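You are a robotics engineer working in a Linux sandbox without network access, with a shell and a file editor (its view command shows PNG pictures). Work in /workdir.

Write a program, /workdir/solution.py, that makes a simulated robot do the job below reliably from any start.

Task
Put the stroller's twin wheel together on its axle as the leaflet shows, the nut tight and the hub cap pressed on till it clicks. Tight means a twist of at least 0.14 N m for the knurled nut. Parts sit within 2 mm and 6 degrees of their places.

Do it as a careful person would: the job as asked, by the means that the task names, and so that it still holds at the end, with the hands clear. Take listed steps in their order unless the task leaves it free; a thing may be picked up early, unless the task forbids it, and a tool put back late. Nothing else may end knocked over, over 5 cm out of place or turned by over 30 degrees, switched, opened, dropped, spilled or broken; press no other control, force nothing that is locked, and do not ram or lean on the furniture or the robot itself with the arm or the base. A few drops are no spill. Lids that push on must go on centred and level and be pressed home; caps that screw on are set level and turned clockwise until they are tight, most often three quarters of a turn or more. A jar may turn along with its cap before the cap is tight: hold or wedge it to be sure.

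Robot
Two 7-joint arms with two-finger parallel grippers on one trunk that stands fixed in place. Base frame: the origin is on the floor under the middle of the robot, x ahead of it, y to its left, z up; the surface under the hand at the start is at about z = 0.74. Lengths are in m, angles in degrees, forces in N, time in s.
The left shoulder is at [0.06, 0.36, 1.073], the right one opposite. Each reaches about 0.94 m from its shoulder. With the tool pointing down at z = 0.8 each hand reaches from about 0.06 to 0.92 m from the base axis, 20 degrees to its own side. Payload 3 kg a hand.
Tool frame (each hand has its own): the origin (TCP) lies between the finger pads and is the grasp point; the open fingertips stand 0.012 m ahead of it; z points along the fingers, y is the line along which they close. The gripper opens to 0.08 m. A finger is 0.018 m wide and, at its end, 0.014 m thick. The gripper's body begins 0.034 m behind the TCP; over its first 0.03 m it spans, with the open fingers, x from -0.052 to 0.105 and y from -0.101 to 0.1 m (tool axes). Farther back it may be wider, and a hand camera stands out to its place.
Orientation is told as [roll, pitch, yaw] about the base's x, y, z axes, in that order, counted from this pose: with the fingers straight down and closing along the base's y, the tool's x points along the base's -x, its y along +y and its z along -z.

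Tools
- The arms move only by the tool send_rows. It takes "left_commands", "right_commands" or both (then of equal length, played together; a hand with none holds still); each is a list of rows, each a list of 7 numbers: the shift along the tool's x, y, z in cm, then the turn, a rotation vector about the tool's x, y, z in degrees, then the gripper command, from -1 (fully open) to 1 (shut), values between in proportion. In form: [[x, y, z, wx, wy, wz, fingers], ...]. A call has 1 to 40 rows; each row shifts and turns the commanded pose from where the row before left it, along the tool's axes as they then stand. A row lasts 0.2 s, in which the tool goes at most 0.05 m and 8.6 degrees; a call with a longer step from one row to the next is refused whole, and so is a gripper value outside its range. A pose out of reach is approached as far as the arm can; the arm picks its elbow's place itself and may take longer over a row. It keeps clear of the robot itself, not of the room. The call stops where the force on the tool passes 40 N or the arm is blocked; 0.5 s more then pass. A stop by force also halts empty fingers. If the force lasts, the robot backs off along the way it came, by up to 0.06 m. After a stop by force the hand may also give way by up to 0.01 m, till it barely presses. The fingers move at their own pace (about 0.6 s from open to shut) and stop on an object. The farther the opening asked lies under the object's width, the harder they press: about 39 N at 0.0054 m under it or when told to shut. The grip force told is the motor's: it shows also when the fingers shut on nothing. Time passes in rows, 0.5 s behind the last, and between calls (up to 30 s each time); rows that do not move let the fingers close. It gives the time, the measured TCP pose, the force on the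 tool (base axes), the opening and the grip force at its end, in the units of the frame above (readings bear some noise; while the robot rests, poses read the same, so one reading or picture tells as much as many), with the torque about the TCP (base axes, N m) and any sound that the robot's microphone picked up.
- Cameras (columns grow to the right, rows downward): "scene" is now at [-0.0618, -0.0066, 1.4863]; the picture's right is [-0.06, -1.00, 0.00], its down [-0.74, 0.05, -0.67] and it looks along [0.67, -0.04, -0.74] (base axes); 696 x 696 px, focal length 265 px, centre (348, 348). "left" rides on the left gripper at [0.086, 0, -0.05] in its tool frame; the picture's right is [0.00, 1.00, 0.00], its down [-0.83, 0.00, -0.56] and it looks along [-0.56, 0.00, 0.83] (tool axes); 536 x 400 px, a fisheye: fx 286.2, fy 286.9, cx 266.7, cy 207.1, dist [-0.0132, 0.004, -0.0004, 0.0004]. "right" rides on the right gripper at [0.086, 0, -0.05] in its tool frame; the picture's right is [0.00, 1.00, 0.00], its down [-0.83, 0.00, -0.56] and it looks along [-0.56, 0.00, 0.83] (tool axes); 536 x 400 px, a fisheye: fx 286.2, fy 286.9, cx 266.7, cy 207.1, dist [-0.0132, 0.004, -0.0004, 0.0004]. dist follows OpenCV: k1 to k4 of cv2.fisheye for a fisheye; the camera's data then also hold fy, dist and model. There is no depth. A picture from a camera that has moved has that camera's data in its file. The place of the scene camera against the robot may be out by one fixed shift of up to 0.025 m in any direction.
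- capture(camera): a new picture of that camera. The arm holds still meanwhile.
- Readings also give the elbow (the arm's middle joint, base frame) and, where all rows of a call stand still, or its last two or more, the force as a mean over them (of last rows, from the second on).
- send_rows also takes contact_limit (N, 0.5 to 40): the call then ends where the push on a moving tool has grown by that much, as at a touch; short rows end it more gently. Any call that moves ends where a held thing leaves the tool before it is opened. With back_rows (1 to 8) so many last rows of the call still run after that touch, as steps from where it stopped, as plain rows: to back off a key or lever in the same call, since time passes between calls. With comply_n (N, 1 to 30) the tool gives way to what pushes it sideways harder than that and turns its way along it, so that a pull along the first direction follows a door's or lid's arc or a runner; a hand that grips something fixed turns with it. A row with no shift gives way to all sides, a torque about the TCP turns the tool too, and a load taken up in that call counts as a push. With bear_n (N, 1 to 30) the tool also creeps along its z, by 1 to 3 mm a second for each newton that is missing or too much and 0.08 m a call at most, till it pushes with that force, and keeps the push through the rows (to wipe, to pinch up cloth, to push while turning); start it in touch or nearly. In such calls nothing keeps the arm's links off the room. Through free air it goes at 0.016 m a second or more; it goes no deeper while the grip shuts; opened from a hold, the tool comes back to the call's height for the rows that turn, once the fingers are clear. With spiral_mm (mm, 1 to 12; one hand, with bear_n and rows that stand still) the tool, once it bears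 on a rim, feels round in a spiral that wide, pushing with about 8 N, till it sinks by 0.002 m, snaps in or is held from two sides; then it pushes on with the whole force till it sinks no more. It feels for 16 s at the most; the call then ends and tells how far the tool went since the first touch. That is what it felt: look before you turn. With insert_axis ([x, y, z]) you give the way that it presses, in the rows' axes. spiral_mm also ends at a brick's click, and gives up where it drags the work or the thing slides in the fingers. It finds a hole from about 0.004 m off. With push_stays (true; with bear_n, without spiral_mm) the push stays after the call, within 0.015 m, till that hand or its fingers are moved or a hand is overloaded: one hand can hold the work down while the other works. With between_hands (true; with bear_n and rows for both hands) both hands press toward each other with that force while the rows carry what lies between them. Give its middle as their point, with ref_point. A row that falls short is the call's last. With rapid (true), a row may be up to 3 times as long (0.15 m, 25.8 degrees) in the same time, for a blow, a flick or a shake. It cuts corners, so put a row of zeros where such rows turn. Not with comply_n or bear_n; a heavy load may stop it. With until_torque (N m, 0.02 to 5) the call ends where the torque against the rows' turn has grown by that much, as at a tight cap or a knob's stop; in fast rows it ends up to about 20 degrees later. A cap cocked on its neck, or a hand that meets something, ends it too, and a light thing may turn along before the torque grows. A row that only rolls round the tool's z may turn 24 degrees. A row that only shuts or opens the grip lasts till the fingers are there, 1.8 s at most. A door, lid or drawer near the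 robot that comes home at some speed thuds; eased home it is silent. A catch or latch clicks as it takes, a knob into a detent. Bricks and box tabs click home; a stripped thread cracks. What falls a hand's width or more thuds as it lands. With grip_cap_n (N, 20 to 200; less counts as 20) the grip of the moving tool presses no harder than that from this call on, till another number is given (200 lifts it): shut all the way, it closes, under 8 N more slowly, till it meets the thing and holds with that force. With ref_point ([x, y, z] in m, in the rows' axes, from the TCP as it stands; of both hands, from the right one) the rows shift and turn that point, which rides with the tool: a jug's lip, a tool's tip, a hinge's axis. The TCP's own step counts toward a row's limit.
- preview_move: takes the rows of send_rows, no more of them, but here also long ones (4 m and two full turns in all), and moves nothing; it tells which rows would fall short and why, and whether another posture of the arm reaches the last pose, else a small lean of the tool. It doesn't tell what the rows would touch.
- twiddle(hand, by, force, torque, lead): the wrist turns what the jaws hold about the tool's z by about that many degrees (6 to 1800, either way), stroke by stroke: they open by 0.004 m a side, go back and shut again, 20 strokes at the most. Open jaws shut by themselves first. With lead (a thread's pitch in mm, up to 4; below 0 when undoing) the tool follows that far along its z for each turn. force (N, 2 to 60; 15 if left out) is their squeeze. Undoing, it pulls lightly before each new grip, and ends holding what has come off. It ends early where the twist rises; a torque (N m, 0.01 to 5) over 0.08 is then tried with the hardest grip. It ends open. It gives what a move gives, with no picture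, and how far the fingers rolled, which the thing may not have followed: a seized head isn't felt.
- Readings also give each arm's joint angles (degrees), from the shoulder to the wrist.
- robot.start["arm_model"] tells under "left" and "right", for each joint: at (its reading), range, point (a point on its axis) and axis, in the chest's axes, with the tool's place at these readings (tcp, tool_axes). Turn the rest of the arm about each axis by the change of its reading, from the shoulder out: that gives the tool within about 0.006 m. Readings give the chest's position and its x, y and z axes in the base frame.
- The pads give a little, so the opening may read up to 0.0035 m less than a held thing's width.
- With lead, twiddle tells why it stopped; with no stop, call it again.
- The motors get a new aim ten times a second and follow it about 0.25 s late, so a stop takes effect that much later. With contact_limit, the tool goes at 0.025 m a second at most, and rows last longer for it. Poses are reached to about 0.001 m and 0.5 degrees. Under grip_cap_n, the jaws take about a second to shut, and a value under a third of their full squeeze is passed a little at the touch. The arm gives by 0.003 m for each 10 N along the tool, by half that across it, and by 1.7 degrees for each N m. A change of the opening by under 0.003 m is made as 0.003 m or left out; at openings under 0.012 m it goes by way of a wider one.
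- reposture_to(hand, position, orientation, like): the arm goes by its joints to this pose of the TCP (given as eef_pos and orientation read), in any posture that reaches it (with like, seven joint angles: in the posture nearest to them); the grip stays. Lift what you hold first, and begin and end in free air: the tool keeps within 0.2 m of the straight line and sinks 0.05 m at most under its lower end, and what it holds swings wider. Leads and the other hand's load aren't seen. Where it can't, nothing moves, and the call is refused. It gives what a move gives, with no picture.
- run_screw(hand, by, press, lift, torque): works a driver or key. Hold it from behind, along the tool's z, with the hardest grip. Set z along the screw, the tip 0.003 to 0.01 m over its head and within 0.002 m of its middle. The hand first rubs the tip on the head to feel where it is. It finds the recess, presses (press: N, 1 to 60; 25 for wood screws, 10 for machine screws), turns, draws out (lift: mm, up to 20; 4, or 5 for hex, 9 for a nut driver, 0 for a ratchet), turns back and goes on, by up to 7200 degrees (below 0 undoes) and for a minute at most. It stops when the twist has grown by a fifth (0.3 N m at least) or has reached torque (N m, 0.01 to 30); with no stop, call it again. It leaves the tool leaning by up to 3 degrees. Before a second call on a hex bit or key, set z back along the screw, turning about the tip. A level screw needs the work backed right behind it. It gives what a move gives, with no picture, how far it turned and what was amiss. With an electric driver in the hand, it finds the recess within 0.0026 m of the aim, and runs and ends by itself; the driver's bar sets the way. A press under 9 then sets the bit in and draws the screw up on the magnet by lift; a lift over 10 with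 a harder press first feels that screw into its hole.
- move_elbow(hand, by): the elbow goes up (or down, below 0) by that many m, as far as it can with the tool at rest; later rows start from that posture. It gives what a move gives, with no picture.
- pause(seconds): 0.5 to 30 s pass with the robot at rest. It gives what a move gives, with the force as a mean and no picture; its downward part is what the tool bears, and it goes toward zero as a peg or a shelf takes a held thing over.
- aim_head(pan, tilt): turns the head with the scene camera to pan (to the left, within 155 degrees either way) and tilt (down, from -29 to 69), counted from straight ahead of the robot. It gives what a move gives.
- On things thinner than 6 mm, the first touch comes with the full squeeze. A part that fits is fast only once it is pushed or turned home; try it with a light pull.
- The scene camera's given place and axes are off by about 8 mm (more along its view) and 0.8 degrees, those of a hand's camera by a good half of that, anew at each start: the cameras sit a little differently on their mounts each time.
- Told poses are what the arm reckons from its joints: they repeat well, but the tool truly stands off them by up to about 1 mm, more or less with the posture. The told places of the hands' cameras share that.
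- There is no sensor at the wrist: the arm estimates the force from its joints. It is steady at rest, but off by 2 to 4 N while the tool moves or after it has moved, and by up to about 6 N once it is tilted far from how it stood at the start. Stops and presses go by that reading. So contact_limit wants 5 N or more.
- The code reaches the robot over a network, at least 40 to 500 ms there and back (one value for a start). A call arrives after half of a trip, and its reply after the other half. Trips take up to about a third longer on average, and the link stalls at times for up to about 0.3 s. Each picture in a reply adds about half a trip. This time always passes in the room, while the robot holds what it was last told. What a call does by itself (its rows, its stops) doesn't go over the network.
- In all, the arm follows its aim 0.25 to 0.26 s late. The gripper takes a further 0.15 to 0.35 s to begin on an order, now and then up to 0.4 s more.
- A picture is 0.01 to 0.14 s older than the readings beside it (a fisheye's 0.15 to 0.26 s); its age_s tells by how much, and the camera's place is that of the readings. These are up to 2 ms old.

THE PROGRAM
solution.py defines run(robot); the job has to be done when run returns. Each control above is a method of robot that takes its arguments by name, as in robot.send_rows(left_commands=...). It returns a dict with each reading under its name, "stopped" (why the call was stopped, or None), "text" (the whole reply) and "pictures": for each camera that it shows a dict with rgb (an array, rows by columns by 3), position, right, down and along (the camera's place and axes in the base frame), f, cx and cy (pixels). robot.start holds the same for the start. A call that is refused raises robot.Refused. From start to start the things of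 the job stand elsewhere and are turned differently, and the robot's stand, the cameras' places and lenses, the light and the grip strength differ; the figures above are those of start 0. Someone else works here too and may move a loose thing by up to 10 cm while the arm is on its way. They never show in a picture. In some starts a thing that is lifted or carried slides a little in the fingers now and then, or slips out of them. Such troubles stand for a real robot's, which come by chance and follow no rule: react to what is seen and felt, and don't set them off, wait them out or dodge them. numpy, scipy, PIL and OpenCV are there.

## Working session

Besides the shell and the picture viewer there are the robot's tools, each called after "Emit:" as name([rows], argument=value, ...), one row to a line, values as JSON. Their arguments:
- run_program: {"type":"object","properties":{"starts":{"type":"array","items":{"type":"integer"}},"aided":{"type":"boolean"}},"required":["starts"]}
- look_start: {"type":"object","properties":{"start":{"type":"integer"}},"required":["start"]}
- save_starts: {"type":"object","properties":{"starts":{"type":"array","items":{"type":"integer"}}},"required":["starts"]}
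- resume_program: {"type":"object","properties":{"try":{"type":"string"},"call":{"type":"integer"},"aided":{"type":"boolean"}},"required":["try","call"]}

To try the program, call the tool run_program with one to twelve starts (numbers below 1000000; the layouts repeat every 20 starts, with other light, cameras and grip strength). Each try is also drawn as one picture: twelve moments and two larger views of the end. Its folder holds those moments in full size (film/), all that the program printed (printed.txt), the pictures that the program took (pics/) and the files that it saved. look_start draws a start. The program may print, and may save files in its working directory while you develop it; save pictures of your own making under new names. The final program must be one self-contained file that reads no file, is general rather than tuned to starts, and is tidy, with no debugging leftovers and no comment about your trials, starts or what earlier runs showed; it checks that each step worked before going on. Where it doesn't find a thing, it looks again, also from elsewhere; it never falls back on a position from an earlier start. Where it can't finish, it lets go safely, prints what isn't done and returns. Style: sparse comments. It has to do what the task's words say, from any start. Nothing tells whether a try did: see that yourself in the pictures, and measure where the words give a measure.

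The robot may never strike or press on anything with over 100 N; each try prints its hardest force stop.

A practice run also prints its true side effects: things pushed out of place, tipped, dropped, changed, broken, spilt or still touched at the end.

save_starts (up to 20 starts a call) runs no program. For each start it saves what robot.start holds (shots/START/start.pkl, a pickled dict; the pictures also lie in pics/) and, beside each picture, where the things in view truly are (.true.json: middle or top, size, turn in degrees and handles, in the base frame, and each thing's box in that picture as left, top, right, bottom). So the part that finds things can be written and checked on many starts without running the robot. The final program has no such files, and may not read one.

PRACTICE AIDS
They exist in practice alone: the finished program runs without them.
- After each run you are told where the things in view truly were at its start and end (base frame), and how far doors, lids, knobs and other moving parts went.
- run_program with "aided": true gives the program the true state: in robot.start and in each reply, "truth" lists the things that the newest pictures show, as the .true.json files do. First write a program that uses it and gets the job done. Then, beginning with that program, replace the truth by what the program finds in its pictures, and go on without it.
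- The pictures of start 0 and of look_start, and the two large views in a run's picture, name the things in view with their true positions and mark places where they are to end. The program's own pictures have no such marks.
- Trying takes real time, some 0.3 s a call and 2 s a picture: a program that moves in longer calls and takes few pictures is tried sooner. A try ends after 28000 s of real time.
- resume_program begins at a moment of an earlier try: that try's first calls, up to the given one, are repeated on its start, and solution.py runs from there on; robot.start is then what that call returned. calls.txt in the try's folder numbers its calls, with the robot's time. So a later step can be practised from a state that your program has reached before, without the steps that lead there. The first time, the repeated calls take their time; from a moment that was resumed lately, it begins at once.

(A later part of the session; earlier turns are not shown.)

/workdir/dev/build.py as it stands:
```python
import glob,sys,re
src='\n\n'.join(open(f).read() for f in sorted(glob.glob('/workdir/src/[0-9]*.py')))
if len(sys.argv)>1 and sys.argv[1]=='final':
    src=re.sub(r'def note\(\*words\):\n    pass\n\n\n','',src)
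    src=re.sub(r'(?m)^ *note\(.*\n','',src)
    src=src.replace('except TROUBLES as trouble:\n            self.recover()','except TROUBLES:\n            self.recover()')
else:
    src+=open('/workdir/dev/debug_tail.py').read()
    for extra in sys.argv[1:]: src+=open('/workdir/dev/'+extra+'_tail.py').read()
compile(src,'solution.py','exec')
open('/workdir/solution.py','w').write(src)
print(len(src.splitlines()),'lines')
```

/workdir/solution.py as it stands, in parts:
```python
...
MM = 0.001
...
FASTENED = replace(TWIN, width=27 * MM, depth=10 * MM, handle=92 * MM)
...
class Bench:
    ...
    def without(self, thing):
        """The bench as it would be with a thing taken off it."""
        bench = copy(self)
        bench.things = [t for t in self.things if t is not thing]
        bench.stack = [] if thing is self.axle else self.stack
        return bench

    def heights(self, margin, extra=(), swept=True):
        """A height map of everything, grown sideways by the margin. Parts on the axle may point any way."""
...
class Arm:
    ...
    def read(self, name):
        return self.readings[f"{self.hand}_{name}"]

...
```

View /tmp/a.png

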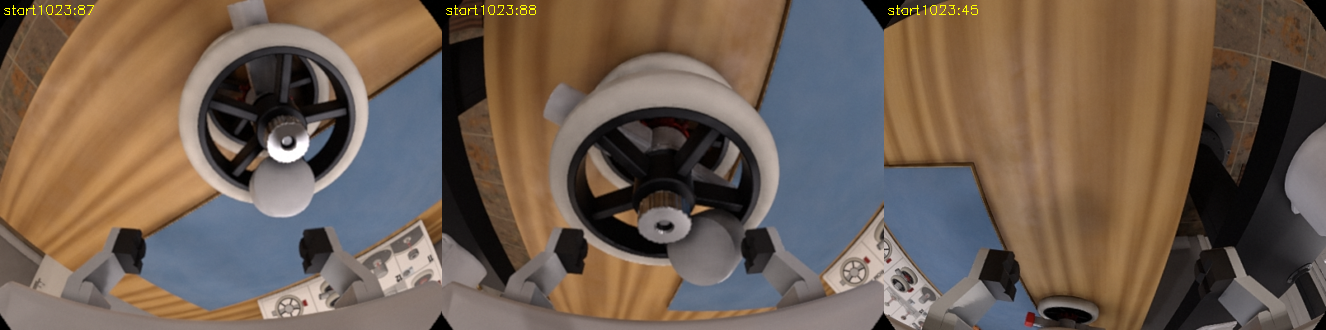

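```bash
cd /workdir; grep -n "def " src/60_job.py; grep -n "shake_out" -n src/*.py; wc -l src/*.py
```

```text
16:def note(*words):
20:def joined(views_by_arm):
25:    def __init__(self, robot):
34:    def axle(self):
38:    def tip(self):
41:    def arms_near(self, place):
44:    def attempt(self, step, *args):
54:    def recover(self):
72:    def follow(self, arm, goal):
76:        def trouble(route):
92:    def park(self, arm):
97:    def travel(self, arm, goal):
105:    def view_from(self, arm, place, yaw):
119:    def views_of(self, place, turned=0, arm=None):
130:    def survey(self, spots, height, yaw=0):
141:    def calibrate(self, arm):
158:    def take_stock(self, spots, height):
171:    def inspect(self, thing):
193:    def mouth_on_top(self, cap):
203:    def look_everywhere(self, last_place):
215:    def find(self, thing):
229:    def track_axle(self, arm, views):
244:    def sight_axle(self, arm):
251:    def recheck_axle(self):
257:    def last_look(self, thing, arm):
272:    def close_on(self, thing, grip):
298:    def check_neighbours(self, thing):
306:    def tip_over(self, part):
322:    def pick_up(self, thing, make_room=True):
343:    def lay_down(self, arm, least=0.0):
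361:    def move_aside(self, thing, least=0.0, make_room=True):
364:    def make_room(self, thing):
366:        def gap(other):
381:    def shake_out(self, part):
400:    def stand_axle(self):
411:    def clear_round_axle(self):
419:    def fetch(self, thing):
431:    def on_axle(self, part):
434:    def sunk(self, arm):
438:    def sink(self, arm, depth, step, force=6):
441:    def measure_hold(self, arm, views):
449:    def line_up(self, arm):
454:        def above(gap):
470:    def enter(self, arm):
494:    def slide_down(self, arm, seat):
511:    def wind(self, arm, span, step, **options):
518:    def thread_takes(self, arm):
526:    def stroke(self, arm, beyond):
539:    def screw_down(self, arm, seat):
563:    def press_home(self, arm, seat):
574:    def drive_home(self, arm, seat):
578:    def put_on(self, part, seat):
587:    def coax(self, part, seat):
605:    def rise_on_axle(self, part, seat):
624:    def mount(self, kind, seat):
639:    def work(self):
652:def run(robot):
src/60_job.py:211:            if any(self.attempt(self.shake_out, part) for _ in range(2)):
src/60_job.py:381:    def shake_out(self, part):
src/60_job.py:602:            self.shake_out(self.axle)
  401 src/10_vision.py
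  365 src/20_find.py
  212 src/30_bench.py
  239 src/40_arm.py
  159 src/50_plan.py
  663 src/60_job.py
 2039 total
```

```bash
cd /workdir; cat src/60_job.py
```

```text
# ---------------------------------------------------------------- the job

SURVEYS = [([(0.46, 0.26), (0.68, 0.28), (0.66, 0.06)], 0.98),
           ([(0.48, 0.12), (0.62, 0.33), (0.72, 0.14)], 0.97),
           ([(0.44, 0.2), (0.56, 0.08), (0.74, 0.3), (0.72, 0.08)], 0.95)]
CLOSE_SURVEY = [(0.46, 0.05), (0.36, 0.08), (0.39, 0.28), (0.49, 0.3), (0.62, 0.35), (0.78, 0.32), (0.76, 0.08),
                (0.6, 0.1)]
SEATED = 3.5 * MM
UNTHREADED = 5.5 * MM
PITCH = 1.25 * MM
TIGHT = 0.2
STROKES = 50
TROUBLES = (Setback, ValueError, IndexError, cv2.error)


def note(*words):
    pass


def joined(views_by_arm):
    return [view for views in views_by_arm.values() for view in views]


class Job:
    def __init__(self, robot):
        readings = dict(robot.start)
        self.arms = [Arm(robot, hand, readings) for hand in ("right", "left")]
        self.bench = None
        self.axle_seen_by = None
        self.strokes = iter(range(STROKES))
        self.driven = False

    @property
    def axle(self):
        return self.bench.axle

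    @property
    def tip(self):
        return self.axle.top

    def arms_near(self, place):
        return sorted(self.arms, key=lambda arm: apart(place, arm.shoulder))

    def attempt(self, step, *args):
        """Runs a step and tells whether it worked. If not, the hands are left empty and clear."""
        try:
            step(*args)
            return True
        except TROUBLES as trouble:
            note("SETBACK", trouble)
            self.recover()
            return False

    def recover(self):
        self.axle_seen_by = None
        for arm in self.arms:
            arm.aim = arm.pose
            with suppress(Setback):
                if arm.thing and not self.on_axle(arm.carried):
                    arm.rise(TRAVEL, 0.01)
                    self.lay_down(arm)
            with suppress(Setback):
                if arm.thing and not self.on_axle(arm.carried):
                    arm.lower(arm.aim.shifted((TABLE - arm.carried.foot) * UP))
            with suppress(Setback):
                if arm.opening == 0:
                    arm.let_go()
                arm.rise(TRAVEL, 0.01)

    # ---- getting about

    def follow(self, arm, goal):
        """Goes to the goal through free air, by a way nearer to the robot if reach or obstacles call for it."""
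        heights = self.bench and self.bench.heights(10 * MM)

        def trouble(route):
            poses = [pose for a, b in zip([arm.aim, *route], route) for pose in arm.path(a, b, 0.02)]
            excess = [arm.stretch(pose) - WRIST_REACH for pose in poses]
            excess += [self.bench.lift_needed(heights, pose.place(BODY)) for pose in poses if self.bench]
            return np.clip(excess, 0, None).sum()

        routes = [[pose.shifted([x - pose.p[0], 0, 0]) for pose in (arm.aim, goal) if pose.p[0] > x] + [goal]
                  for x in (1.0, 0.76, 0.68, 0.6, 0.52, 0.44)]
        for waypoint in min(routes, key=trouble):
            for leg in arm.path(arm.aim, waypoint, 0.3, 60):
                arm.straighten()
                stopped = arm.move(leg, 0.03 if arm.thing else 0.04)
                if stopped:
                    raise Setback(f"the {arm.hand} hand was stopped on its way ({stopped})")
        arm.straighten()

    def park(self, arm):
        if apart(arm.aim.p, arm.home.p) > 0.01:
            arm.rise(TRAVEL)
            self.follow(arm, arm.home)

    def travel(self, arm, goal):
        """Goes to the goal, or to a safe height over it, with the other arm out of the way."""
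        self.park(self.arms[self.arms[0] is arm])
        safe = max(TRAVEL, *(0.885 - (BODY @ pose.R.T)[:, 2].min() for pose in (arm.aim, goal)))
        arm.goal = goal
        arm.rise(safe)
        self.follow(arm, goal.shifted(max(0, safe - goal.p[2]) * UP))

    def view_from(self, arm, place, yaw):
        """A view from a place, or from as near to it as the hand can get."""
        pose = tool_pose(place, yaw)
        heights = self.bench and self.bench.heights(15 * MM)
        for _ in range(80):
            blocked = self.bench and self.bench.lift_needed(heights, pose.place(BODY)) > 0
            if arm.stretch(pose) < WRIST_REACH - 0.01 and pose.p[1] * SIDE[arm.hand] > -ACROSS and not blocked:
                break
            pose = pose.shifted(0.005 * unit((arm.shoulder * [1, 0.8, 1] - pose.p) * [1, 1, 0]))
        while arm.folded(pose):
            pose = pose.shifted([0.005, 0, 0])
        self.travel(arm, pose)
        return arm.look()

    def views_of(self, place, turned=0, arm=None):
        """Two views of a place from above, from a little apart."""
        arm = arm or self.arms_near(place)[0]
        arm.opening = OPEN
        yaw = arm.middle_yaw(place) + (45 - turned) * SIDE[arm.hand]
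        R = tool_pose(place, yaw).R
        offsets = ([-45 * MM, 40 * MM, 0], [-25 * MM, -40 * MM, 0])
        return [self.view_from(arm, np.r_[place[:2], TRAVEL] + R @ offset, yaw) for offset in offsets]

    # ---- getting to know the bench

    def survey(self, spots, height, yaw=0):
        """Each hand's views of the table, from spots on its own side."""
        views = {}
        for arm in self.arms:
            arm.opening, side = OPEN, SIDE[arm.hand]
            views[arm] = [self.view_from(arm, [x, y * side, height], yaw * side) for x, y in spots]
            arm.cast = colour_cast(views[arm]) if arm.cast is None else arm.cast
            for view in views[arm]:
                view.cast = arm.cast
        return views

    def calibrate(self, arm):
        """Learns how the camera sits on the hand from views all round the axle wheel."""
        centre, side, views = self.axle.pose.p, SIDE[arm.hand], []
        for twist, height, aside in ((100, 0.92, 0), (45, 0.96, 0.09), (45, 0.96, -0.09), (10, 0.92, 0),
                                     (-35, 0.99, 0), (-80, 0.92, 0)):
            yaw = arm.middle_yaw(centre) + twist * side
            place = np.r_[centre[:2], height] + aside * yaw_turn(yaw)[:, 1]
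            views.append(self.view_from(arm, place, yaw))
        fix, pose, share = calibrate(views, self.axle.pose, arm.mount_fix, self.axle.foot)
        level = BOARD if pose.tilt < 1.5 and self.bench.level_for(WHEEL, pose.p) == BOARD else TABLE
        fix, pose, share = calibrate(views, pose, fix, level)
        note("calibrate", arm.hand, np.round(fix[:3] / MM, 1), np.round(np.degrees(fix[3:]), 2), "share %.2f" % share, Thing(AXLE, pose))
        if share < 0.7:
            raise Setback(f"the {arm.hand} camera's views of the axle wheel do not agree")
        arm.mount_fix, self.axle_seen_by = fix, arm
        self.axle.pose = pose if pose.tilt > 1.5 else Pose(pose.p)

    def take_stock(self, spots, height):
        """Maps the bench, calibrates the hands' cameras on the axle wheel and lists the parts."""
        views = self.survey(spots, height)
        self.bench = Bench(joined(views))
        self.bench.find_axle(joined(views))
        for arm in self.arms[::-1]:
            self.calibrate(arm)
            for view in views[arm]:
                view.remount(arm.mount_fix)
        self.bench = Bench(joined(views), self.axle)
        self.bench.find_parts(joined(views))
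        note("stock", *self.bench.things)

    def inspect(self, thing):
        """Measures a thing from close by, following it if it was moved. Tells whether it is there."""
        place, others = thing.pose.p, self.bench.without(thing)
        for turned in (0, 60):
            for _ in range(2):
                views = self.views_of(place, turned)
                found = [locate(s, views, self.bench.lowest_near(s.pose.p, thing.kind.sweep + 15 * MM))
                         for s in others.candidates(thing.kind, views, place)[:3]]
                note("inspect", *found)
                best = max((t for t in found if t.score > SURE and not others.taken(t.middle)), default=None,
                           key=lambda t: t.score - apart(t.pose.p, place))
                if best is None:
                    break
                if apart(best.pose.p, place) < 0.03:
                    if best.lying and best.kind in (NUT, CAP):
                        best.inverted = self.mouth_on_top(best) if best.kind is CAP else best.up @ thing.up < 0
                    thing.pose = pedal_turn(best) if best.kind is BRACKET else best.pose
                    thing.lost, thing.inverted = False, bool(best.inverted)
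                    return True
                place = best.pose.p
        return False

    def mouth_on_top(self, cap):
        """Looks at both ends of a cap on its side. Tells whether the open one is where its pose has the top."""
        arm, (x, y, _) = self.arms_near(cap.middle)[0], cap.pose.axis
        yaw = arm.middle_yaw(cap.middle)
        yaw += (np.degrees(np.arctan2(-x, y)) - yaw + 90) % 180 - 90
        above = np.r_[cap.middle[:2], TRAVEL] + 0.04 * yaw_turn(yaw)[:, 0]
        top, bottom = (openness(cap, end, self.view_from(arm, above + 0.11 * end.axis * [1, 1, 0], yaw))
                       for end in (cap.pose, cap.other_end))
        return top > bottom

    def look_everywhere(self, last_place):
        """Yields views of the table, then of where each large part stood, then of the table from another side."""
        views = joined(self.survey(CLOSE_SURVEY, 0.97))
        self.bench.map_bare(views)
        yield views
        large = [t for t in self.bench.things if t.kind.sweep >= WHEEL.radius and not t.lost]
        for part in sorted(large, key=lambda t: apart(t.pose.p, last_place) - t.kind.sweep):
            place = part.pose.p
            if any(self.attempt(self.shake_out, part) for _ in range(2)):
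                yield self.views_of(place) + self.views_of(place, 90)
        yield joined(self.survey(CLOSE_SURVEY, 0.94, -60))

    def find(self, thing):
        """Measures a thing where it is believed to be, or else searches for it."""
        if self.inspect(thing):
            return
        thing.lose(thing.pose.p)
        for views in self.look_everywhere(thing.pose.p):
            for place in self.bench.likely_places(thing, views)[:4]:
                thing.lose(place)
                if self.attempt(self.inspect, thing) and not thing.lost:
                    return
                thing.searched += (place,)
        thing.lose(self.tip)
        raise Setback(f"the {thing.kind.name} is not to be found")

    def track_axle(self, arm, views):
        """Measures where the axle stands from the rim of its upper wheel. Tells whether it is still near."""
        guess, fits = self.axle.pose, []
        for kind in (AXLE, TWIN) if self.bench.next_kind is WHEEL else (self.axle.kind,):
            spread = leeway(3, 3, 0.2, 0.02, 0.02, 1) if kind is AXLE else leeway(3, 3, 1, 1, 1, 1)
            for start in (guess, *best_guesses(kind.edges, views[0], [guess], lattice((10, 10, 0), 1), 1)):
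                pose, share = fit(kind.edges, views, start, spread)
                fits.append((share, pose.place(kind.bands_at * UP)))
        share, centre = max(fits, key=lambda f: f[0])
        note("axle", arm.hand, "moved", np.round((centre - guess.p)[:2] / MM, 2), "share %.2f" % share, np.round([f[0] for f in fits], 2))
        self.axle_seen_by = arm if share > 0.25 else None
        if self.axle_seen_by:
            self.axle.pose = Pose(np.r_[centre[:2], guess.p[2]])
        return bool(self.axle_seen_by)

    def sight_axle(self, arm):
        """Makes sure of the axle's place as this arm reckons it, following the wheel if it was moved."""
        if self.axle_seen_by is arm:
            return
        if self.axle.lost or not self.track_axle(arm, self.views_of(self.tip, arm=arm)):
            self.recheck_axle()

    def recheck_axle(self):
        self.find(self.axle)
        self.stand_axle()

    # ---- taking and laying down

    def last_look(self, thing, arm):
        """Measures a thing from just over it. Returns by how much it lies off the place that was planned for."""
        on_axle = self.on_axle(thing)
        if on_axle and thing.inverted:
            return np.zeros(3)
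        level = thing.pose.tilt < 1 and not on_axle
        spread = leeway(3, 3, 0.05, 0.05, 0.05, 0.05) if level else leeway(1.5, 1.5, 1, 3, 3, 3)
        pose, share = fit(thing.edges, [arm.look()], thing.pose, spread, reaches=(5, 3, 2, 1.5, 1.2))
        shift = (Thing(thing.kind, pose).top - thing.top) * [1, 1, 0]
        note("pregrasp", np.round(shift / MM, 2), "share %.2f" % share)
        if share < 0.25 or np.linalg.norm(shift) > 4 * MM:
            raise Setback(f"the {thing.kind.name} is not where it was")
        thing.pose = pose
        return shift

    def close_on(self, thing, grip):
        """Goes down round a thing, with a last look on the way, and grips it."""
        kind, arm = thing.kind, grip.arm
        top = max(place[2] for place, _ in thing.discs())
        lowest = grip.tool.place(finger_points(kind.width, grip.opening))[:, 2].min()
        poised = grip.tool.shifted((top + 8 * MM - lowest) * UP)
        arm.opening = OPEN if kind.width < 30 * MM else grip.opening
        self.travel(arm, poised)
        if arm.lower(poised, 5 * MM, 10):
            raise Setback(f"something is in the way over the {kind.name}")
        shift = self.last_look(thing, arm)
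        arm.opening = grip.opening
        arm.move(poised.shifted(shift), rest=2)
        arm.settle()
        if arm.lower(grip.tool.shifted(shift - 4 * MM * grip.grounded * UP), 1.2 * MM):
            note("touch %.1f" % ((arm.pose.p[2] - grip.tool.p[2]) / MM))
            if arm.pose.p[2] > grip.tool.p[2] + 2.5 * MM:
                tips = [[0, side * (grip.opening / 2 + 7 * MM), FINGERTIP] for side in (1, -1)]
                self.bench.bumps = list(arm.pose.place(np.array(tips)))
                raise Setback(f"the fingers met something at the {kind.name}")
            arm.rise(arm.aim.p[2] + 0.5 * MM)
        arm.rise(grip.tool.p[2] - 1.5 * MM)
        arm.rest()
        self.bench.bumps = []
        arm.clasp(thing)

    def check_neighbours(self, thing):
        """Follows up the parts that may have been moved next to a thing, where the fingers met something."""
        for other in self.bench.things:
            place = other.pose.p
            if other not in (thing, self.axle) and apart(place, thing.pose.p) < 0.14 + other.kind.sweep:
                if self.inspect(other) and apart(place, other.pose.p) > 0.015:
                    self.bench.bumps = []

    def tip_over(self, part):
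        """Tips a part that lies on its side over on to its face, if there is room for that."""
        plan = plan_tipping(self.bench, self.arms_near(part.middle), part)
        note("TIP", plan and (plan[0].hand, np.round(plan[0].angles(plan[1][0]))), part)
        if plan:
            arm, poses = plan
            arm.opening = OPEN
            self.travel(arm, poses[0])
            if arm.lower(poses[0]):
                raise Setback(f"the fingers met something at the {part.kind.name}")
< truncated lines 316-365 >
...the neighbour that is in the way of gripping a thing."""
        def gap(other):
            return apart(other.pose.p, thing.pose.p) - other.kind.sweep

        near = sorted((t for t in self.bench.things if t is not thing and not t.lost and gap(t) < 0.12), key=gap)
        if not near:
            # With nothing near it and still no grip, it may well be a look-alike.
            thing.searched += (thing.pose.p,) * 3
            thing.lose(self.tip)
            raise Setback(f"the {thing.kind.name} is out of reach")
        culprits = [t for t in near if plan_grip(self.bench.without(t), self.arms, thing)]
        note("ROOM", *culprits)
        for other in (culprits or near)[:2]:
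            if self.attempt(self.move_aside, other, 0.08, False):
                return

    def shake_out(self, part):
        """Lifts a large part, tips off what may lie in or on it and stands it elsewhere."""
        arm = self.pick_up(part, False).arm
        heights, tilted = self.bench.without(part).heights(10 * MM), False
        for _ in range(3):
            arm.rise(arm.aim.p[2] + 0.045, 0.01)
            level, centre = arm.aim, arm.carried.middle
            for roll in (40, -40):
                poses = [Pose(centre + R @ (level.p - centre), R @ level.R)
                         for R in (turn(np.radians(k * roll) * level.R[:, 0]) for k in (0.5, 1, 0.5, 0))]
                if all(arm.reaches(p) and self.bench.lift_needed(heights, p.place(BODY)) < 0 for p in poses):
                    note("tilt", roll)
                    tilted = True
                    for pose in poses:
                        arm.move(pose, 0.02, rest=1)
            if tilted:
                break
        self.lay_down(arm, 0.17)

    def stand_axle(self):
        """Makes the axle wheel lie level where both hands reach it."""
        axle, bench = self.axle, self.bench
        for least in (0, 0, 0.08, 0.12, 0):
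            on_edge = 0 < bench.inset(bench.on_board)[bench.grid.index(axle.pose.p)] < 35 * MM
            if axle.pose.tilt < 1 and not on_edge and shared_room(self.tip) > 0:
                return
            self.attempt(self.move_aside, axle, least)
            self.find(axle)
        raise Setback("the axle wheel could not be laid level")

    def clear_round_axle(self):
        """Moves away the small parts that the hand could no longer get at under the bracket and the upper wheel."""
        for thing in 2 * [t for t in self.bench.things if t.kind in (WASHER, BEARING, NUT, CAP)]:
            if thing.lost:
                self.attempt(self.find, thing)
            if not thing.lost and apart(thing.pose.p, self.tip) < 0.165:
                self.attempt(self.move_aside, thing)

    def fetch(self, thing):
        """Takes a part in a grip that is fit for the axle, laying it better first if need be. Returns the arm."""
        for least in (0, 0.03, 0, 0.06, 0.09):
            self.sight_axle(self.arms_near(thing.pose.p)[0])
            grip = self.pick_up(thing)
            if grip.firm:
                return grip.arm
            self.lay_down(grip.arm, least)
        raise Setback(f"the {thing.kind.name} could not be gripped squarely")

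    # ---- on the axle

    def on_axle(self, part):
        return not part.kind.handle and apart(part.middle, self.tip) < 3.5 * MM and part.foot < self.tip[2] + 1 * MM

    def sunk(self, arm):
        """How far the held part's foot is below the tip of the axle."""
        return self.tip[2] - arm.carried.pose.p[2] + arm.thing.kind.height

    def sink(self, arm, depth, step, force=6):
        return arm.lower(arm.aim.shifted((self.sunk(arm) - depth) * UP), step, force)

    def measure_hold(self, arm, views):
        """Measures how the part lies in the hand. Tells whether it was plain to see."""
        hold, share = fit_in_hand(arm.thing.kind, arm.hold, views)
        note("in hand", np.round(hold.step_from(arm.hold) * [1e3, 1e3, 1e3, 57.3, 57.3, 57.3], 1), "share %.2f" % share, Held(arm, arm.thing.kind, hold))
        if share > 0.25:
            arm.hold = hold
        return share > 0.25

    def line_up(self, arm):
        """Brings the held part upright over the axle, its foot just above the tip."""
        kind = arm.thing.kind
        yaw = plan_threading(self.bench, arm, self.tip + kind.height * UP)

        def above(gap):
            return over(self.tip + (kind.height + gap) * UP, yaw, arm.hold)

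        beside = above(0.03)
        self.travel(arm, beside.shifted(-55 * MM * unit(beside.R[:, 0] * [1, 1, 0])))
        views = [arm.look()]
        arm.move(above(0.03), 0.02)
        arm.move(above(14 * MM), 0.01)
        views.append(arm.look())
        if not self.track_axle(arm, views):
            raise Setback("the axle wheel is not where it was")
        if not self.measure_hold(arm, views):
            raise Setback(f"the {kind.name} lies badly in the fingers")
        arm.move(above(3 * MM), 5 * MM, rest=1)
        arm.settle()

    def enter(self, arm):
        """Sets the held part's hole on the tip of the axle, and sees that it is really on."""
        kind = arm.thing.kind
        for _ in range(3):
            self.line_up(arm)
            met = self.sink(arm, 7 * MM, 0.8 * MM)
            note("enter", met, "%.1f" % (self.sunk(arm) / MM), arm.read("wrist_force"))
            caught = met and self.sunk(arm) < 4 * MM
            if caught and kind is not NUT:
                arm.feel_round(3)
                note("SPIRAL", "%.1f" % (self.sunk(arm) / MM), arm.readings["stopped"])
            views = [arm.look()]
            if caught:
                self.track_axle(arm, views)
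            plain, off = self.measure_hold(arm, views), apart(arm.carried.middle, self.tip)
            note("entered? off %.1f sunk %.1f tilt %.1f" % (off / MM, self.sunk(arm) / MM, arm.carried.pose.tilt))
            if kind is NUT and plain and off < 1.8 * MM and arm.carried.pose.tilt < 4:
                return
            if kind is not NUT and plain and off < 3.5 * MM and self.sunk(arm) > 3 * MM:
                return
            note("NOT ENTERED")
            arm.rise(arm.aim.p[2] + max(0, self.sunk(arm)) + 0.015, 3 * MM)
        raise Setback(f"the {kind.name} did not go on the axle")

    def slide_down(self, arm, seat):
        """Takes the held part down the axle as far as the hand can go, and lets it slide home."""
        kind, tool, sunk = arm.thing.kind, arm.pose, self.sunk(arm)
        below = self.axle.pose.p[2] + max([0] + [top for k, top in self.bench.stack if k.radius > kind.width / 2])
        palm = (30 * MM - 6 * MM * np.hypot(*tool.axis[:2]) + tool.local(self.tip)[2]) / abs(tool.axis[2])
        fingers = tool.place(finger_points(kind.width, kind.width))[:, 2].min() - below - 1.5 * MM
        home = self.axle.kind.handle - seat + kind.height - 1 * MM
        depth = min(sunk + palm, sunk + fingers, home)
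        if depth > sunk + 0.5 * MM:
            met = self.sink(arm, depth, 1.5 * MM)
            note("sink", met, "%.1f" % ((depth - self.sunk(arm)) / MM), arm.read("wrist_force"))
            if met and kind in (BRACKET, WHEEL) and self.sunk(arm) < depth - 3 * MM:
                arm.feel_round(2)
                note("SPIRAL", "%.1f" % ((depth - self.sunk(arm)) / MM), arm.readings["stopped"])
        self.axle.pose = Pose(np.r_[arm.carried.middle[:2], self.axle.pose.p[2]])
        arm.let_go()

    def wind(self, arm, span, step, **options):
        """Turns the held nut clockwise by so many degrees, bearing on it so that the wheel does not turn along."""
        steps = np.outer([0] * 4 + [-step] * int(span // step), np.r_[0, 0, 0, np.radians(arm.hold.axis)])
        push = float(np.clip(0.45 * arm.read("grasp_force"), 10, 14))
        arm.bear(steps, push, ref_point=arm.hold.p.tolist(), **options)
        note("  wind %.0f left %.0f z %.4f" % (span, arm.twist(arm.pose) + TWIST, arm.pose.p[2]), arm.read("moment"), arm.read("wrist_force"), arm.width, bool(arm.readings['stopped']))

    def thread_takes(self, arm):
        """Starts the held nut. The wrong way up, it slides down over the thread instead."""
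        self.wind(arm, 48, 8)
        if self.sunk(arm) > UNTHREADED:
            self.measure_hold(arm, [arm.look()])
        note("thread: sunk %.1f" % (self.sunk(arm) / MM))
        return self.sunk(arm) < UNTHREADED

    def stroke(self, arm, beyond):
        """Turns the nut till it resists, and some degrees on. Returns the twist that falls away as the jaws open."""
        self.wind(arm, min(arm.twist(arm.pose) + TWIST - 14 - beyond, 288), 8, until_torque=0.25)
        width = arm.width
        self.wind(arm, beyond, 2)
        if arm.width < width - 0.3 * MM:
            # Sliding off the nut's corners, the jaws can draw it back.
            self.wind(arm, 14, 2)
        loaded = arm.read("moment")[2]
        arm.unclasp()
        note("  twist %.2f" % (loaded - arm.read("moment")[2]), "spring %.1f" % (arm.angles(arm.aim)[0] - arm.angles(arm.pose)[0]))
        return loaded - arm.read("moment")[2]

    def screw_down(self, arm, seat):
        """Runs the held nut down till it is tight. Joint friction can feign a twist, so it must last over strokes."""
        nut, top, borne = arm.thing, arm.carried.pose.p[2], 0.0
        for _ in self.strokes:
            start = arm.twist(arm.pose)
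            twist = self.stroke(arm, 16 if borne else 6)
            borne = borne + twist if twist > TIGHT / 2 else 0.0
            if twist > TIGHT and borne > 4 * TIGHT:
                arm.withdraw()
                return
            top = max(top - PITCH * (start - arm.twist(arm.pose)) / 360, self.axle.pose.p[2] + seat)
            # Jaws that slip round a tight nut walk off its middle.
            centre = self.tip if self.track_axle(arm, [arm.look()]) else nut.middle
            note("  centre", np.round((centre - nut.middle)[:2] / MM, 1), Thing(NUT, Pose(np.r_[centre[:2], top])))
            nut.pose = Pose(np.r_[centre[:2], top])
            grip = nut.pose.p + (FINGERTIP - NUT.depth) * UP
            arm.rise(grip[2])
            arm.move(tool_pose(grip, arm.middle_yaw(grip) + TWIST - 10))
            arm.lift_elbow()
            arm.rest()
            arm.settle()
            arm.clasp(nut)
        raise Setback("the nut does not get tight")

    def press_home(self, arm, seat):
        """Presses the held cap down over the nut till it clicks."""
        arm.heard = ""
        for force in (8, 14, 22, 30):
            self.sink(arm, self.axle.kind.handle - seat + CAP.height + 10 * MM, 0.8 * MM, force)
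            note("cap", force, "%.1f" % (self.sunk(arm) / MM), arm.read("wrist_force"), arm.heard)
            if "snap" in arm.heard or "click" in arm.heard:
                arm.let_go()
                return
        raise Setback("the cap did not click")

    def drive_home(self, arm, seat):
        {NUT: self.screw_down, CAP: self.press_home}.get(arm.thing.kind, self.slide_down)(arm, seat)
        self.driven = True

    def put_on(self, part, seat):
        arm = self.fetch(part)
        self.enter(arm)
        if part.kind is NUT and not self.thread_takes(arm):
            arm.let_go()
            part.inverted = True
            raise Setback("the thread did not take the nut")
        self.drive_home(arm, seat)

    def coax(self, part, seat):
        """Helps on a part that is on the axle but not home: by hand, or out of the hand's reach by shaking.

        An inverted nut is drawn off aslant and stood on its side, to be turned on from there.
        """
        grip = plan_grip(self.bench, self.arms_near(self.tip), part, cramped=part.inverted)
        note("COAX", grip and (grip.arm.hand, np.round(grip.arm.angles(grip.tool))), part)
        if grip and part.inverted:
            self.close_on(part, grip)
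            grip.arm.rise(grip.arm.aim.p[2] + 0.02, 2 * MM)
            self.lay_down(grip.arm)
        elif grip and grip.firm:
            self.close_on(part, grip)
            self.drive_home(grip.arm, seat)
        else:
            self.shake_out(self.axle)
            part.lose(self.tip)

    def rise_on_axle(self, part, seat):
        """Looks for a part on the axle from several sides. Returns how far it is above its seat, or None."""
        arm = self.axle_seen_by or self.arms_near(self.tip)[0]
        twist = np.clip(arm.twist(arm.aim), -140, 140)
        arm.opening = OPEN
        for turns in ((0, 70), (140, 105), (35, 175)):
            self.sight_axle(arm)
            yaws = arm.middle_yaw(self.tip) + np.clip(twist - np.copysign(turns, twist), -140, 140)
            views = [self.view_from(arm, np.r_[self.tip[:2], TRAVEL], yaw) for yaw in yaws]
            if not self.track_axle(arm, views):
                continue
            rise = height_on_axle(part.kind, self.axle.pose.shifted(seat * UP), self.tip, views)
            note("on axle", rise and round(rise / MM, 1), Thing(part.kind, self.axle.pose.shifted((seat + (rise or 0)) * UP)))
            if rise is not None:
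                part.pose, part.lost = Pose(self.axle.pose.p + (seat + rise) * UP, upright(part.pose.R, UP)), False
                return rise
        part.lose(self.tip)
        return None

    def mount(self, kind, seat):
        """Puts the next part on the axle, and does not leave off till it is seen in its place."""
        part = min((t for t in self.bench.things if t.kind is kind), key=lambda t: apart(t.pose.p, self.tip) - t.lost)
        rise = None
        for count in range(9):
            if count % 3 == 2 and rise is None:
                self.attempt(self.recheck_axle)
            self.driven = False
            self.attempt(self.put_on if rise is None else self.coax, part, seat)
            rise = self.rise_on_axle(part, seat) if apart(part.pose.p, self.tip) < 0.03 else None
            if rise is not None and rise < SEATED and (self.driven or kind not in (NUT, CAP)):
                self.bench.add_to_axle(part, seat)
                return
        raise Setback(f"the {kind.name} could not be put in its place")

    def work(self):
        for arm in self.arms:
            arm.move(tool_pose([min(arm.aim.p[0], 0.46), arm.aim.p[1], 0.98]))
        if not any(self.attempt(self.take_stock, *survey) for survey in SURVEYS):
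            raise Setback("the wheel with the axle was not found")
        self.stand_axle()
        for kind, seat in STEPS:
            note("==", kind.name)
            if kind is BRACKET:
                self.clear_round_axle()
            self.mount(kind, seat)


def run(robot):
    job = Job(robot)
    try:
        job.work()
        print("The twin wheel is assembled, with the nut tight and the cap clicked on.")
    except TROUBLES as trouble:
        job.recover()
        left = STEPS[len(job.bench.stack) if job.bench else 0:]
        print(f"Not finished: {trouble}. Still to go on: {', '.join(kind.name for kind, _ in left)}.")
    with suppress(Setback):
        for arm in job.arms:
            job.park(arm)
```

```bash
cd /workdir; sed -n 314,366p src/60_job.py; grep -n "FASTENED\|TWIN" src/*.py; cat dev/harness/c1023* 2>/dev/null || ls dev
```

```text
            if arm.lower(poses[0]):
                raise Setback(f"the fingers met something at the {part.kind.name}")
            arm.settle()
            for pose in poses[1:]:
                arm.move(pose, 2 * MM)
            arm.withdraw()
            self.find(part)

    def pick_up(self, thing, make_room=True):
        """Finds a thing and lifts it with the hand that suits best. Returns the grip."""
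        if self.bench.bumps:
            self.check_neighbours(thing)
        self.find(thing)
        if thing.kind in (BRACKET, RING) and thing.lying:
            self.tip_over(thing)
        grip = plan_grip(self.bench, self.arms_near(thing.pose.p), thing)
        if not grip and make_room:
            self.make_room(thing)
            return self.pick_up(thing, make_room=False)
        if not grip:
            raise Setback(f"there is no room to grip the {thing.kind.name}")
        note("grip", grip.arm.hand, np.round(grip.arm.angles(grip.tool)), "open %.3f firm %d gr %d cost %.1f" % (grip.opening, grip.firm, grip.grounded, grip.cost), thing)
        if thing is self.axle:
            self.axle_seen_by = None
        self.close_on(thing, grip)
        grip.arm.rise(grip.arm.aim.p[2] + 0.02, 5 * MM)
        note("took", grip.arm.width, grip.arm.carried)
        return grip

    def lay_down(self, arm, least=0.0):
        """Stands the held thing on a free spot, at least so far from where it was."""
        bench, thing = self.bench, arm.thing
        for _ in range(3):
            goal = plan_set_down(bench, arm, bench.free_spots(thing, arm.hand, least))
            self.travel(arm, goal)
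            if not arm.lower(goal.shifted(10 * MM * UP), 5 * MM):
                arm.lower(goal.shifted(-3 * MM * UP), 0.8 * MM, 6)
            note("laid", (arm.pose.p - goal.p) / MM, np.round(arm.angles(goal)), arm.carried)
            if arm.pose.p[2] < goal.p[2] + 5 * MM:
                break
            bench.bare &= apart(bench.grid.points(0), arm.carried.middle) > 0.03
        arm.let_go()
        # The nut's two faces look alike, so on its side it keeps the pose that tells them apart.
        if not (thing.kind is NUT and thing.lying):
            top = np.r_[thing.middle[:2], bench.floor[bench.grid.index(thing.middle)] + thing.kind.height]
            thing.pose = Pose(top, upright(thing.pose.R, UP))

    def move_aside(self, thing, least=0.0, make_room=True):
        self.lay_down(self.pick_up(thing, make_room).arm, least)

    def make_room(self, thing):
        """Moves the neighbour that is in the way of gripping a thing."""
        def gap(other):
src/10_vision.py:251:TWIN = replace(AXLE, name="twin wheel", depth=8 * MM, edges=[replace(RIM, z=73.5)], bands_at=75 * MM)
src/10_vision.py:252:FASTENED = replace(TWIN, width=27 * MM, depth=10 * MM, handle=92 * MM)
src/30_bench.py:171:        self.axle.kind = {WHEEL: TWIN, NUT: FASTENED}.get(thing.kind, self.axle.kind)
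src/60_job.py:232:        for kind in (AXLE, TWIN) if self.bench.next_kind is WHEEL else (self.axle.kind,):
_core.py
a.png
b.png
b1026_tail.py
b805_tail.py
base0.py
base1.py
build.py
c.png
c1023_tail.py
call.py
crop.py
data.py
debug_tail.py
drift.py
drift2.py
drift3.py
drop_tail.py
ed.py
elb2.py
elbow.py
final_023.py
final_029.py
final_035.py
final_047.py
final_056.py
kin.py
l0.png
l1.png
l2.png
l3.png
l4.png
l5.png
lay.py
lg.sh
lint.py
m0.png
m1.png
m2.png
m3.png
m4.png
mc.py
mont.py
mont2.py
mounts.pkl
moved.py
n1004_tail.py
n803_tail.py
n831_tail.py
near_tail.py
nut_tail.py
nutlog.py
nutnull.py
nutyaw.py
offline.py
pics.py
press.py
recover_tail.py
replay.py
say_tail.py
sheet.py
short_tail.py
side2_tail.py
side_tail.py
slips.py
small_tail.py
sol_016.py
sol_022.py
spir.py
stuck_tail.py
t_cal.py
t_col.py
t_fall.py
t_fall2.py
t_far.py
t_find.py
t_geo.py
t_hand.py
t_hand2.py
t_hand3.py
t_hand4.py
t_hand5.py
t_lie.py
t_lie2.py
t_loc.py
t_mouth.py
t_near.py
t_open.py
t_open2.py
t_peg.py
t_plan.py
t_plan2.py
t_rag.py
t_seat.py
t_seat2.py
t_sheet.py
t_side.py
t_side2.py
t_spots.py
t_survey.py
t_up.py
tip_tail.py
tumb.py
tumble_tail.py
twists.py
vis0.py
```

```bash
cd /workdir; cat src/40_arm.py
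```

```text
# ---------------------------------------------------------------- the arms

OPEN = 0.08
TRAVEL = 0.92
WRIST_REACH = 0.708
WRIST_NEAREST = 0.335
ACROSS = 0.18
TWIST = 150
TOUCH = 7


def tool_pose(p, yaw=0.0, pitch=0.0, roll=0.0):
    R = Rotation.from_euler("xyz", [roll, pitch, yaw], degrees=True).as_matrix()
    return Pose(np.array(p, float), R @ TOOL_DOWN)


def box_points(x, y, z):
    return np.stack(np.meshgrid(x, y, z), -1).reshape(-1, 3) * MM


def finger_points(inner, opening):
    """The space that the fingers take between two openings."""
    near, far = inner / 2 / MM, opening / 2 / MM
    tips = box_points([-9, -4.5, 0, 4.5, 9], np.linspace(near, far + 14, 8), [12])
    shanks = np.r_[box_points([-9, 0, 9], [far + 18], [-2]), box_points([-10, 0, 10], [far + 22, far + 30], [-16])]
    return np.r_[tips, shanks, tips * [1, -1, 1], shanks * [1, -1, 1]]


def body_points():
    palm = box_points(np.linspace(-56, 105, 12), np.linspace(-101, 101, 15), [-34])
    flanks = np.r_[box_points([-56, 112], np.linspace(-101, 101, 15), [-64, -95]),
                   box_points(np.linspace(-56, 105, 12), [-101, 101], [-64, -95])]
    phi = np.radians(np.arange(0, 360, 10))
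    wrist = [np.c_[r * np.cos(phi), r * np.sin(phi), np.full(36, z)] * MM
             for r, z in ((60, -120), (60, -140), (110, -160), (130, -180), (140, -210), (140, -250))]
    return np.concatenate([palm, flanks, *wrist])


BODY = body_points()


class Arm:
    def __init__(self, robot, hand, readings):
        self.robot, self.hand, self.readings = robot, hand, readings
        self.shoulder = SHOULDER[hand]
        self.aim = self.pose
        self.opening = OPEN
        self.mount_fix, self.cast = np.zeros(6), None
        self.thing, self.hold, self.span = None, None, 0.0
        self.heard = ""
        self.goal, self.missed = self.aim, []
        self.home = tool_pose([0.5, 0.38 * SIDE[hand], 0.98], -90 * SIDE[hand])

    def read(self, name):
        return self.readings[f"{self.hand}_{name}"]

    @property
    def pose(self):
        roll, pitch, yaw = self.read("orientation")
        return tool_pose(self.read("eef_pos"), yaw, pitch, roll)

    @property
    def width(self):
        return self.read("grip_width")

    @property
    def carried(self):
        """The held thing, where it is now."""
        return Thing(self.thing.kind, self.pose @ self.hold)

    def middle_yaw(self, p):
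        """The yaw at which the wrist is in the middle of its range."""
        return np.degrees(np.arctan2(p[1] - self.shoulder[1], p[0] - self.shoulder[0])) - 45 * SIDE[self.hand]

    def angles(self, pose):
        roll, pitch, yaw = Rotation.from_matrix(pose.R @ TOOL_DOWN).as_euler("xyz", degrees=True)
        middle = self.middle_yaw(pose.p - 0.2 * pose.axis)
        return np.array([middle + (yaw - middle + 180) % 360 - 180, pitch, roll])

    def stretch(self, pose):
        """The distance from the shoulder to the wrist that a pose calls for."""
        to_wrist = pose.p - 0.207 * pose.axis - self.shoulder
        along = to_wrist @ pose.axis
        return np.hypot(along, np.sqrt(to_wrist @ to_wrist - along ** 2) - 0.088)

    def twist(self, pose):
        return self.angles(pose)[0] - self.middle_yaw(pose.p - 0.2 * pose.axis)

    def strain(self, pose):
        """How awkward a low pose is. A wrist far out to the side, or in line with the forearm, swings the elbow out."""
        wrist = (pose.p - 0.2 * pose.axis - self.shoulder) * [1, 1, 0]
        bend = 115 * (np.linalg.norm(wrist) - 0.345) - np.degrees(np.arcsin(pose.axis @ unit(wrist)))
        return 0.3 * max(0, 15 - bend) + 20 * max(0, wrist[1] * SIDE[self.hand] + 0.04)

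    def folded(self, pose):
        """Whether the wrist would be so near the shoulder that the elbow has to swing out."""
        return apart(pose.p - 0.207 * pose.axis, self.shoulder) < WRIST_NEAREST

    def reaches(self, pose):
        across = max(-p[1] * SIDE[self.hand] for p in (pose.p, pose.p - 0.25 * pose.axis))
        tried = (np.linalg.norm(pose.step_from(miss) / leeway(50, 50, 50, 25, 25, 25)) < 1 for miss in self.missed)
        if self.folded(pose) or any(tried):
            return False
        return self.stretch(pose) <= WRIST_REACH and abs(self.twist(pose)) <= TWIST + 1 and across < ACROSS

    def path(self, start, goal, step=0.04, turn_step=8.0):
        a, b = self.angles(start), self.angles(goal)
        n = max(1, int(np.ceil(max(np.linalg.norm(goal.p - start.p) / step, np.linalg.norm(b - a) * 1.05 / turn_step))))
        return [tool_pose(start.p + (goal.p - start.p) * k / n, *(a + (b - a) * k / n)) for k in range(1, n + 1)]

    def call(self, control, **arguments):
        """Runs one of the robot's controls. Returns why it stopped early, if it did."""
        try:
            reply = control(**arguments)
        except self.robot.Refused as refusal:
            self.aim = self.pose
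            raise Refusal(f"the robot refused a move ({refusal})") from refusal
        self.readings.update(reply)
        self.heard += reply.get("heard") or ""
        if reply["stopped"]:
            self.aim = self.pose
        if self.thing and not self.holds():
            thing, self.thing = self.thing, None
            thing.lose((self.pose @ self.hold).p)
            raise Setback(f"the {thing.kind.name} slipped out of the fingers")
        return reply["stopped"]

    def send(self, steps, **options):
        """Plays steps, each a shift and a turn in the tool's axes."""
        fingers = float(np.clip(1 - 2 * self.opening / OPEN, -1, 1))
        rows = [[*map(float, 100 * s[:3]), *map(float, np.degrees(s[3:])), fingers] for s in np.array(steps)]
        for first in range(0, len(rows), 40):
            stopped = self.call(self.robot.send_rows, **{f"{self.hand}_commands": rows[first:first + 40]}, **options)
            if "out of reach" in self.readings["text"]:
                self.fall_short()
            if stopped:
                return stopped
        return None

    def fall_short(self):
        """Gives up the present goal, and keeps later plans away from it."""
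        self.aim, self.missed = self.pose, self.missed[-3:] + [self.goal]
        raise Setback(f"the {self.hand} hand fell short of its aim")

    def lift_elbow(self):
        self.call(self.robot.move_elbow, hand=self.hand, by=0.1)

    def straighten(self):
        """In free air, brings an elbow that has drifted sideways back over the line to the wrist."""
        joints = np.array(self.read("joint angles"))
        if abs(joints[2]) > 15:
            wrist = self.aim.p - 0.2 * self.aim.axis - self.shoulder
            upright = np.array([-SIDE[self.hand] * np.degrees(np.arctan2(wrist[1], wrist[0])), 0])
            joints[[0, 2]] = upright + 0.3 * (upright - joints[[0, 2]])
            with suppress(Refusal):
                self.call(self.robot.reposture_to, hand=self.hand, position=self.aim.p.tolist(),
                          orientation=self.angles(self.aim)[::-1].tolist(), like=joints.tolist())
            note("   posture", np.round(self.read("joint angles")), np.round((self.pose.p - self.aim.p) / MM, 1))

    def move(self, goal, step=0.04, rest=0, **options):
        poses = [self.aim, *self.path(self.aim, goal, step)]
        steps = [(a.inverse() @ b).step_from(Pose(np.zeros(3))) for a, b in zip(poses, poses[1:])]
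        self.aim = goal
        return self.send(steps + [np.zeros(6)] * rest, **options)

    def rest(self, rows=1, **options):
        return self.send(np.zeros((rows, 6)), **options)

    def settle(self):
        """In free air, trims the commands until the tool stands at its aim."""
        for gain in (0.8, 0.5, 0.4, 0.3, 0.3):
            error = (self.pose.inverse() @ self.aim).step_from(Pose(np.zeros(3)))
            off, askew = np.linalg.norm(error[:3] * [1, 1, 0.4]), np.degrees(np.linalg.norm(error[3:]))
            if off > 0.012 or askew > 5:
                self.fall_short()
            if off < 0.35 * MM and askew < 0.7:
                return
            self.send([gain * error * np.repeat([1, askew > 0.4], 3), np.zeros(6)])

    def rise(self, z, step=0.02):
        if z > self.aim.p[2]:
            self.move(self.aim.shifted((z - self.aim.p[2]) * UP), step)

    def lower(self, goal, step=4 * MM, force=TOUCH):
        """Goes to the goal, feeling its way. Tells whether it met something."""
        return bool(self.move(goal, step, contact_limit=force))

    def bear(self, steps, force, **options):
        self.send(steps, bear_n=force, **options)
        self.aim = self.pose

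    def feel_round(self, width):
        """Bears down and feels for a hole in a spiral of that many mm."""
        self.bear(np.zeros((2, 6)), 7, spiral_mm=width, insert_axis=(-UP @ self.aim.R).tolist())

    def jaws(self, opening):
        self.opening = min(opening, OPEN)
        self.rest(2)

    def holds(self):
        return abs(self.width - self.span) < 4 * MM

    def clasp(self, thing):
        """Shuts the jaws on a thing that stands between them. They centre it and square it up."""
        kind, opening = thing.kind, self.opening
        hold, self.span = self.pose.inverse() @ thing.pose, thing.width(self.pose)
        self.jaws(0)
        if not self.holds():
            width = self.width
            self.jaws(opening)
            raise Setback(f"the fingers closed to {width / MM:.0f} mm on the {kind.name}")
        middle = Thing(kind, hold).middle * [1, 0, 1]
        R = hold.R if thing.upward(self.pose) @ hold.axis > 0 else hold.R * [1, -1, -1]
        axis = unit(R[:, 2] * ([1, 0, 1] if self.span == kind.width else [0, 1, 0]))
        self.thing, self.hold = thing, Pose(middle + kind.height / 2 * axis, turn(swing(R[:, 2], axis)) @ R)

    def unclasp(self):
        if self.thing:
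            self.thing.pose, self.thing.inverted = self.carried.pose, False
            self.thing = None
        self.jaws(self.span + 11 * MM)

    def withdraw(self):
        self.rest(2)
        self.rise(min(self.aim.p[2] + 0.03, TRAVEL), 6 * MM)
        self.rise(TRAVEL)

    def let_go(self):
        """Opens and draws back. The cap can cling to a pad, so the fingers first slide down its wall."""
        wipe = self.thing and self.thing.kind is CAP and angle(self.aim.axis, -UP) < 25
        self.unclasp()
        if wipe:
            self.lower(self.aim.shifted(-7 * MM * UP), 0.8 * MM, 8)
        self.withdraw()

    def look(self):
        self.rest(2)
        picture = self.robot.capture(camera=self.hand)["pictures"][self.hand]
        return View(picture, self.pose, self.width, self.mount_fix, self.cast)
```

```bash
cd /workdir; python3 - <<'E'
p='src/60_job.py'
s=open(p).read()
a="""        heights, tilted = self.bench.without(part).heights(10 * MM), False
"""
b="""        heights, tilted = self.bench.without(part).heights(10 * MM), False
        # The short nut is too poor a handle to tip the whole wheel far.
        lean = 15 if part.kind is FASTENED else 40
"""
assert s.count(a)==1
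s=s.replace(a,b)
a="for roll in (40, -40):"
assert s.count(a)==1
s=s.replace(a,"for roll in (lean, -lean):")
open(p,'w').write(s)
E
python3 dev/build.py final; python3 dev/lint.py; awk 'length>120' solution.py; grep -n "note" solution.py; wc -l solution.py; cp solution.py dev/final_063.py; rm -rf src_063; cp -r src src_063; python3 -c "import ast;ast.parse(open('solution.py').read())"
```

```text
2014 lines
2014 solution.py
```

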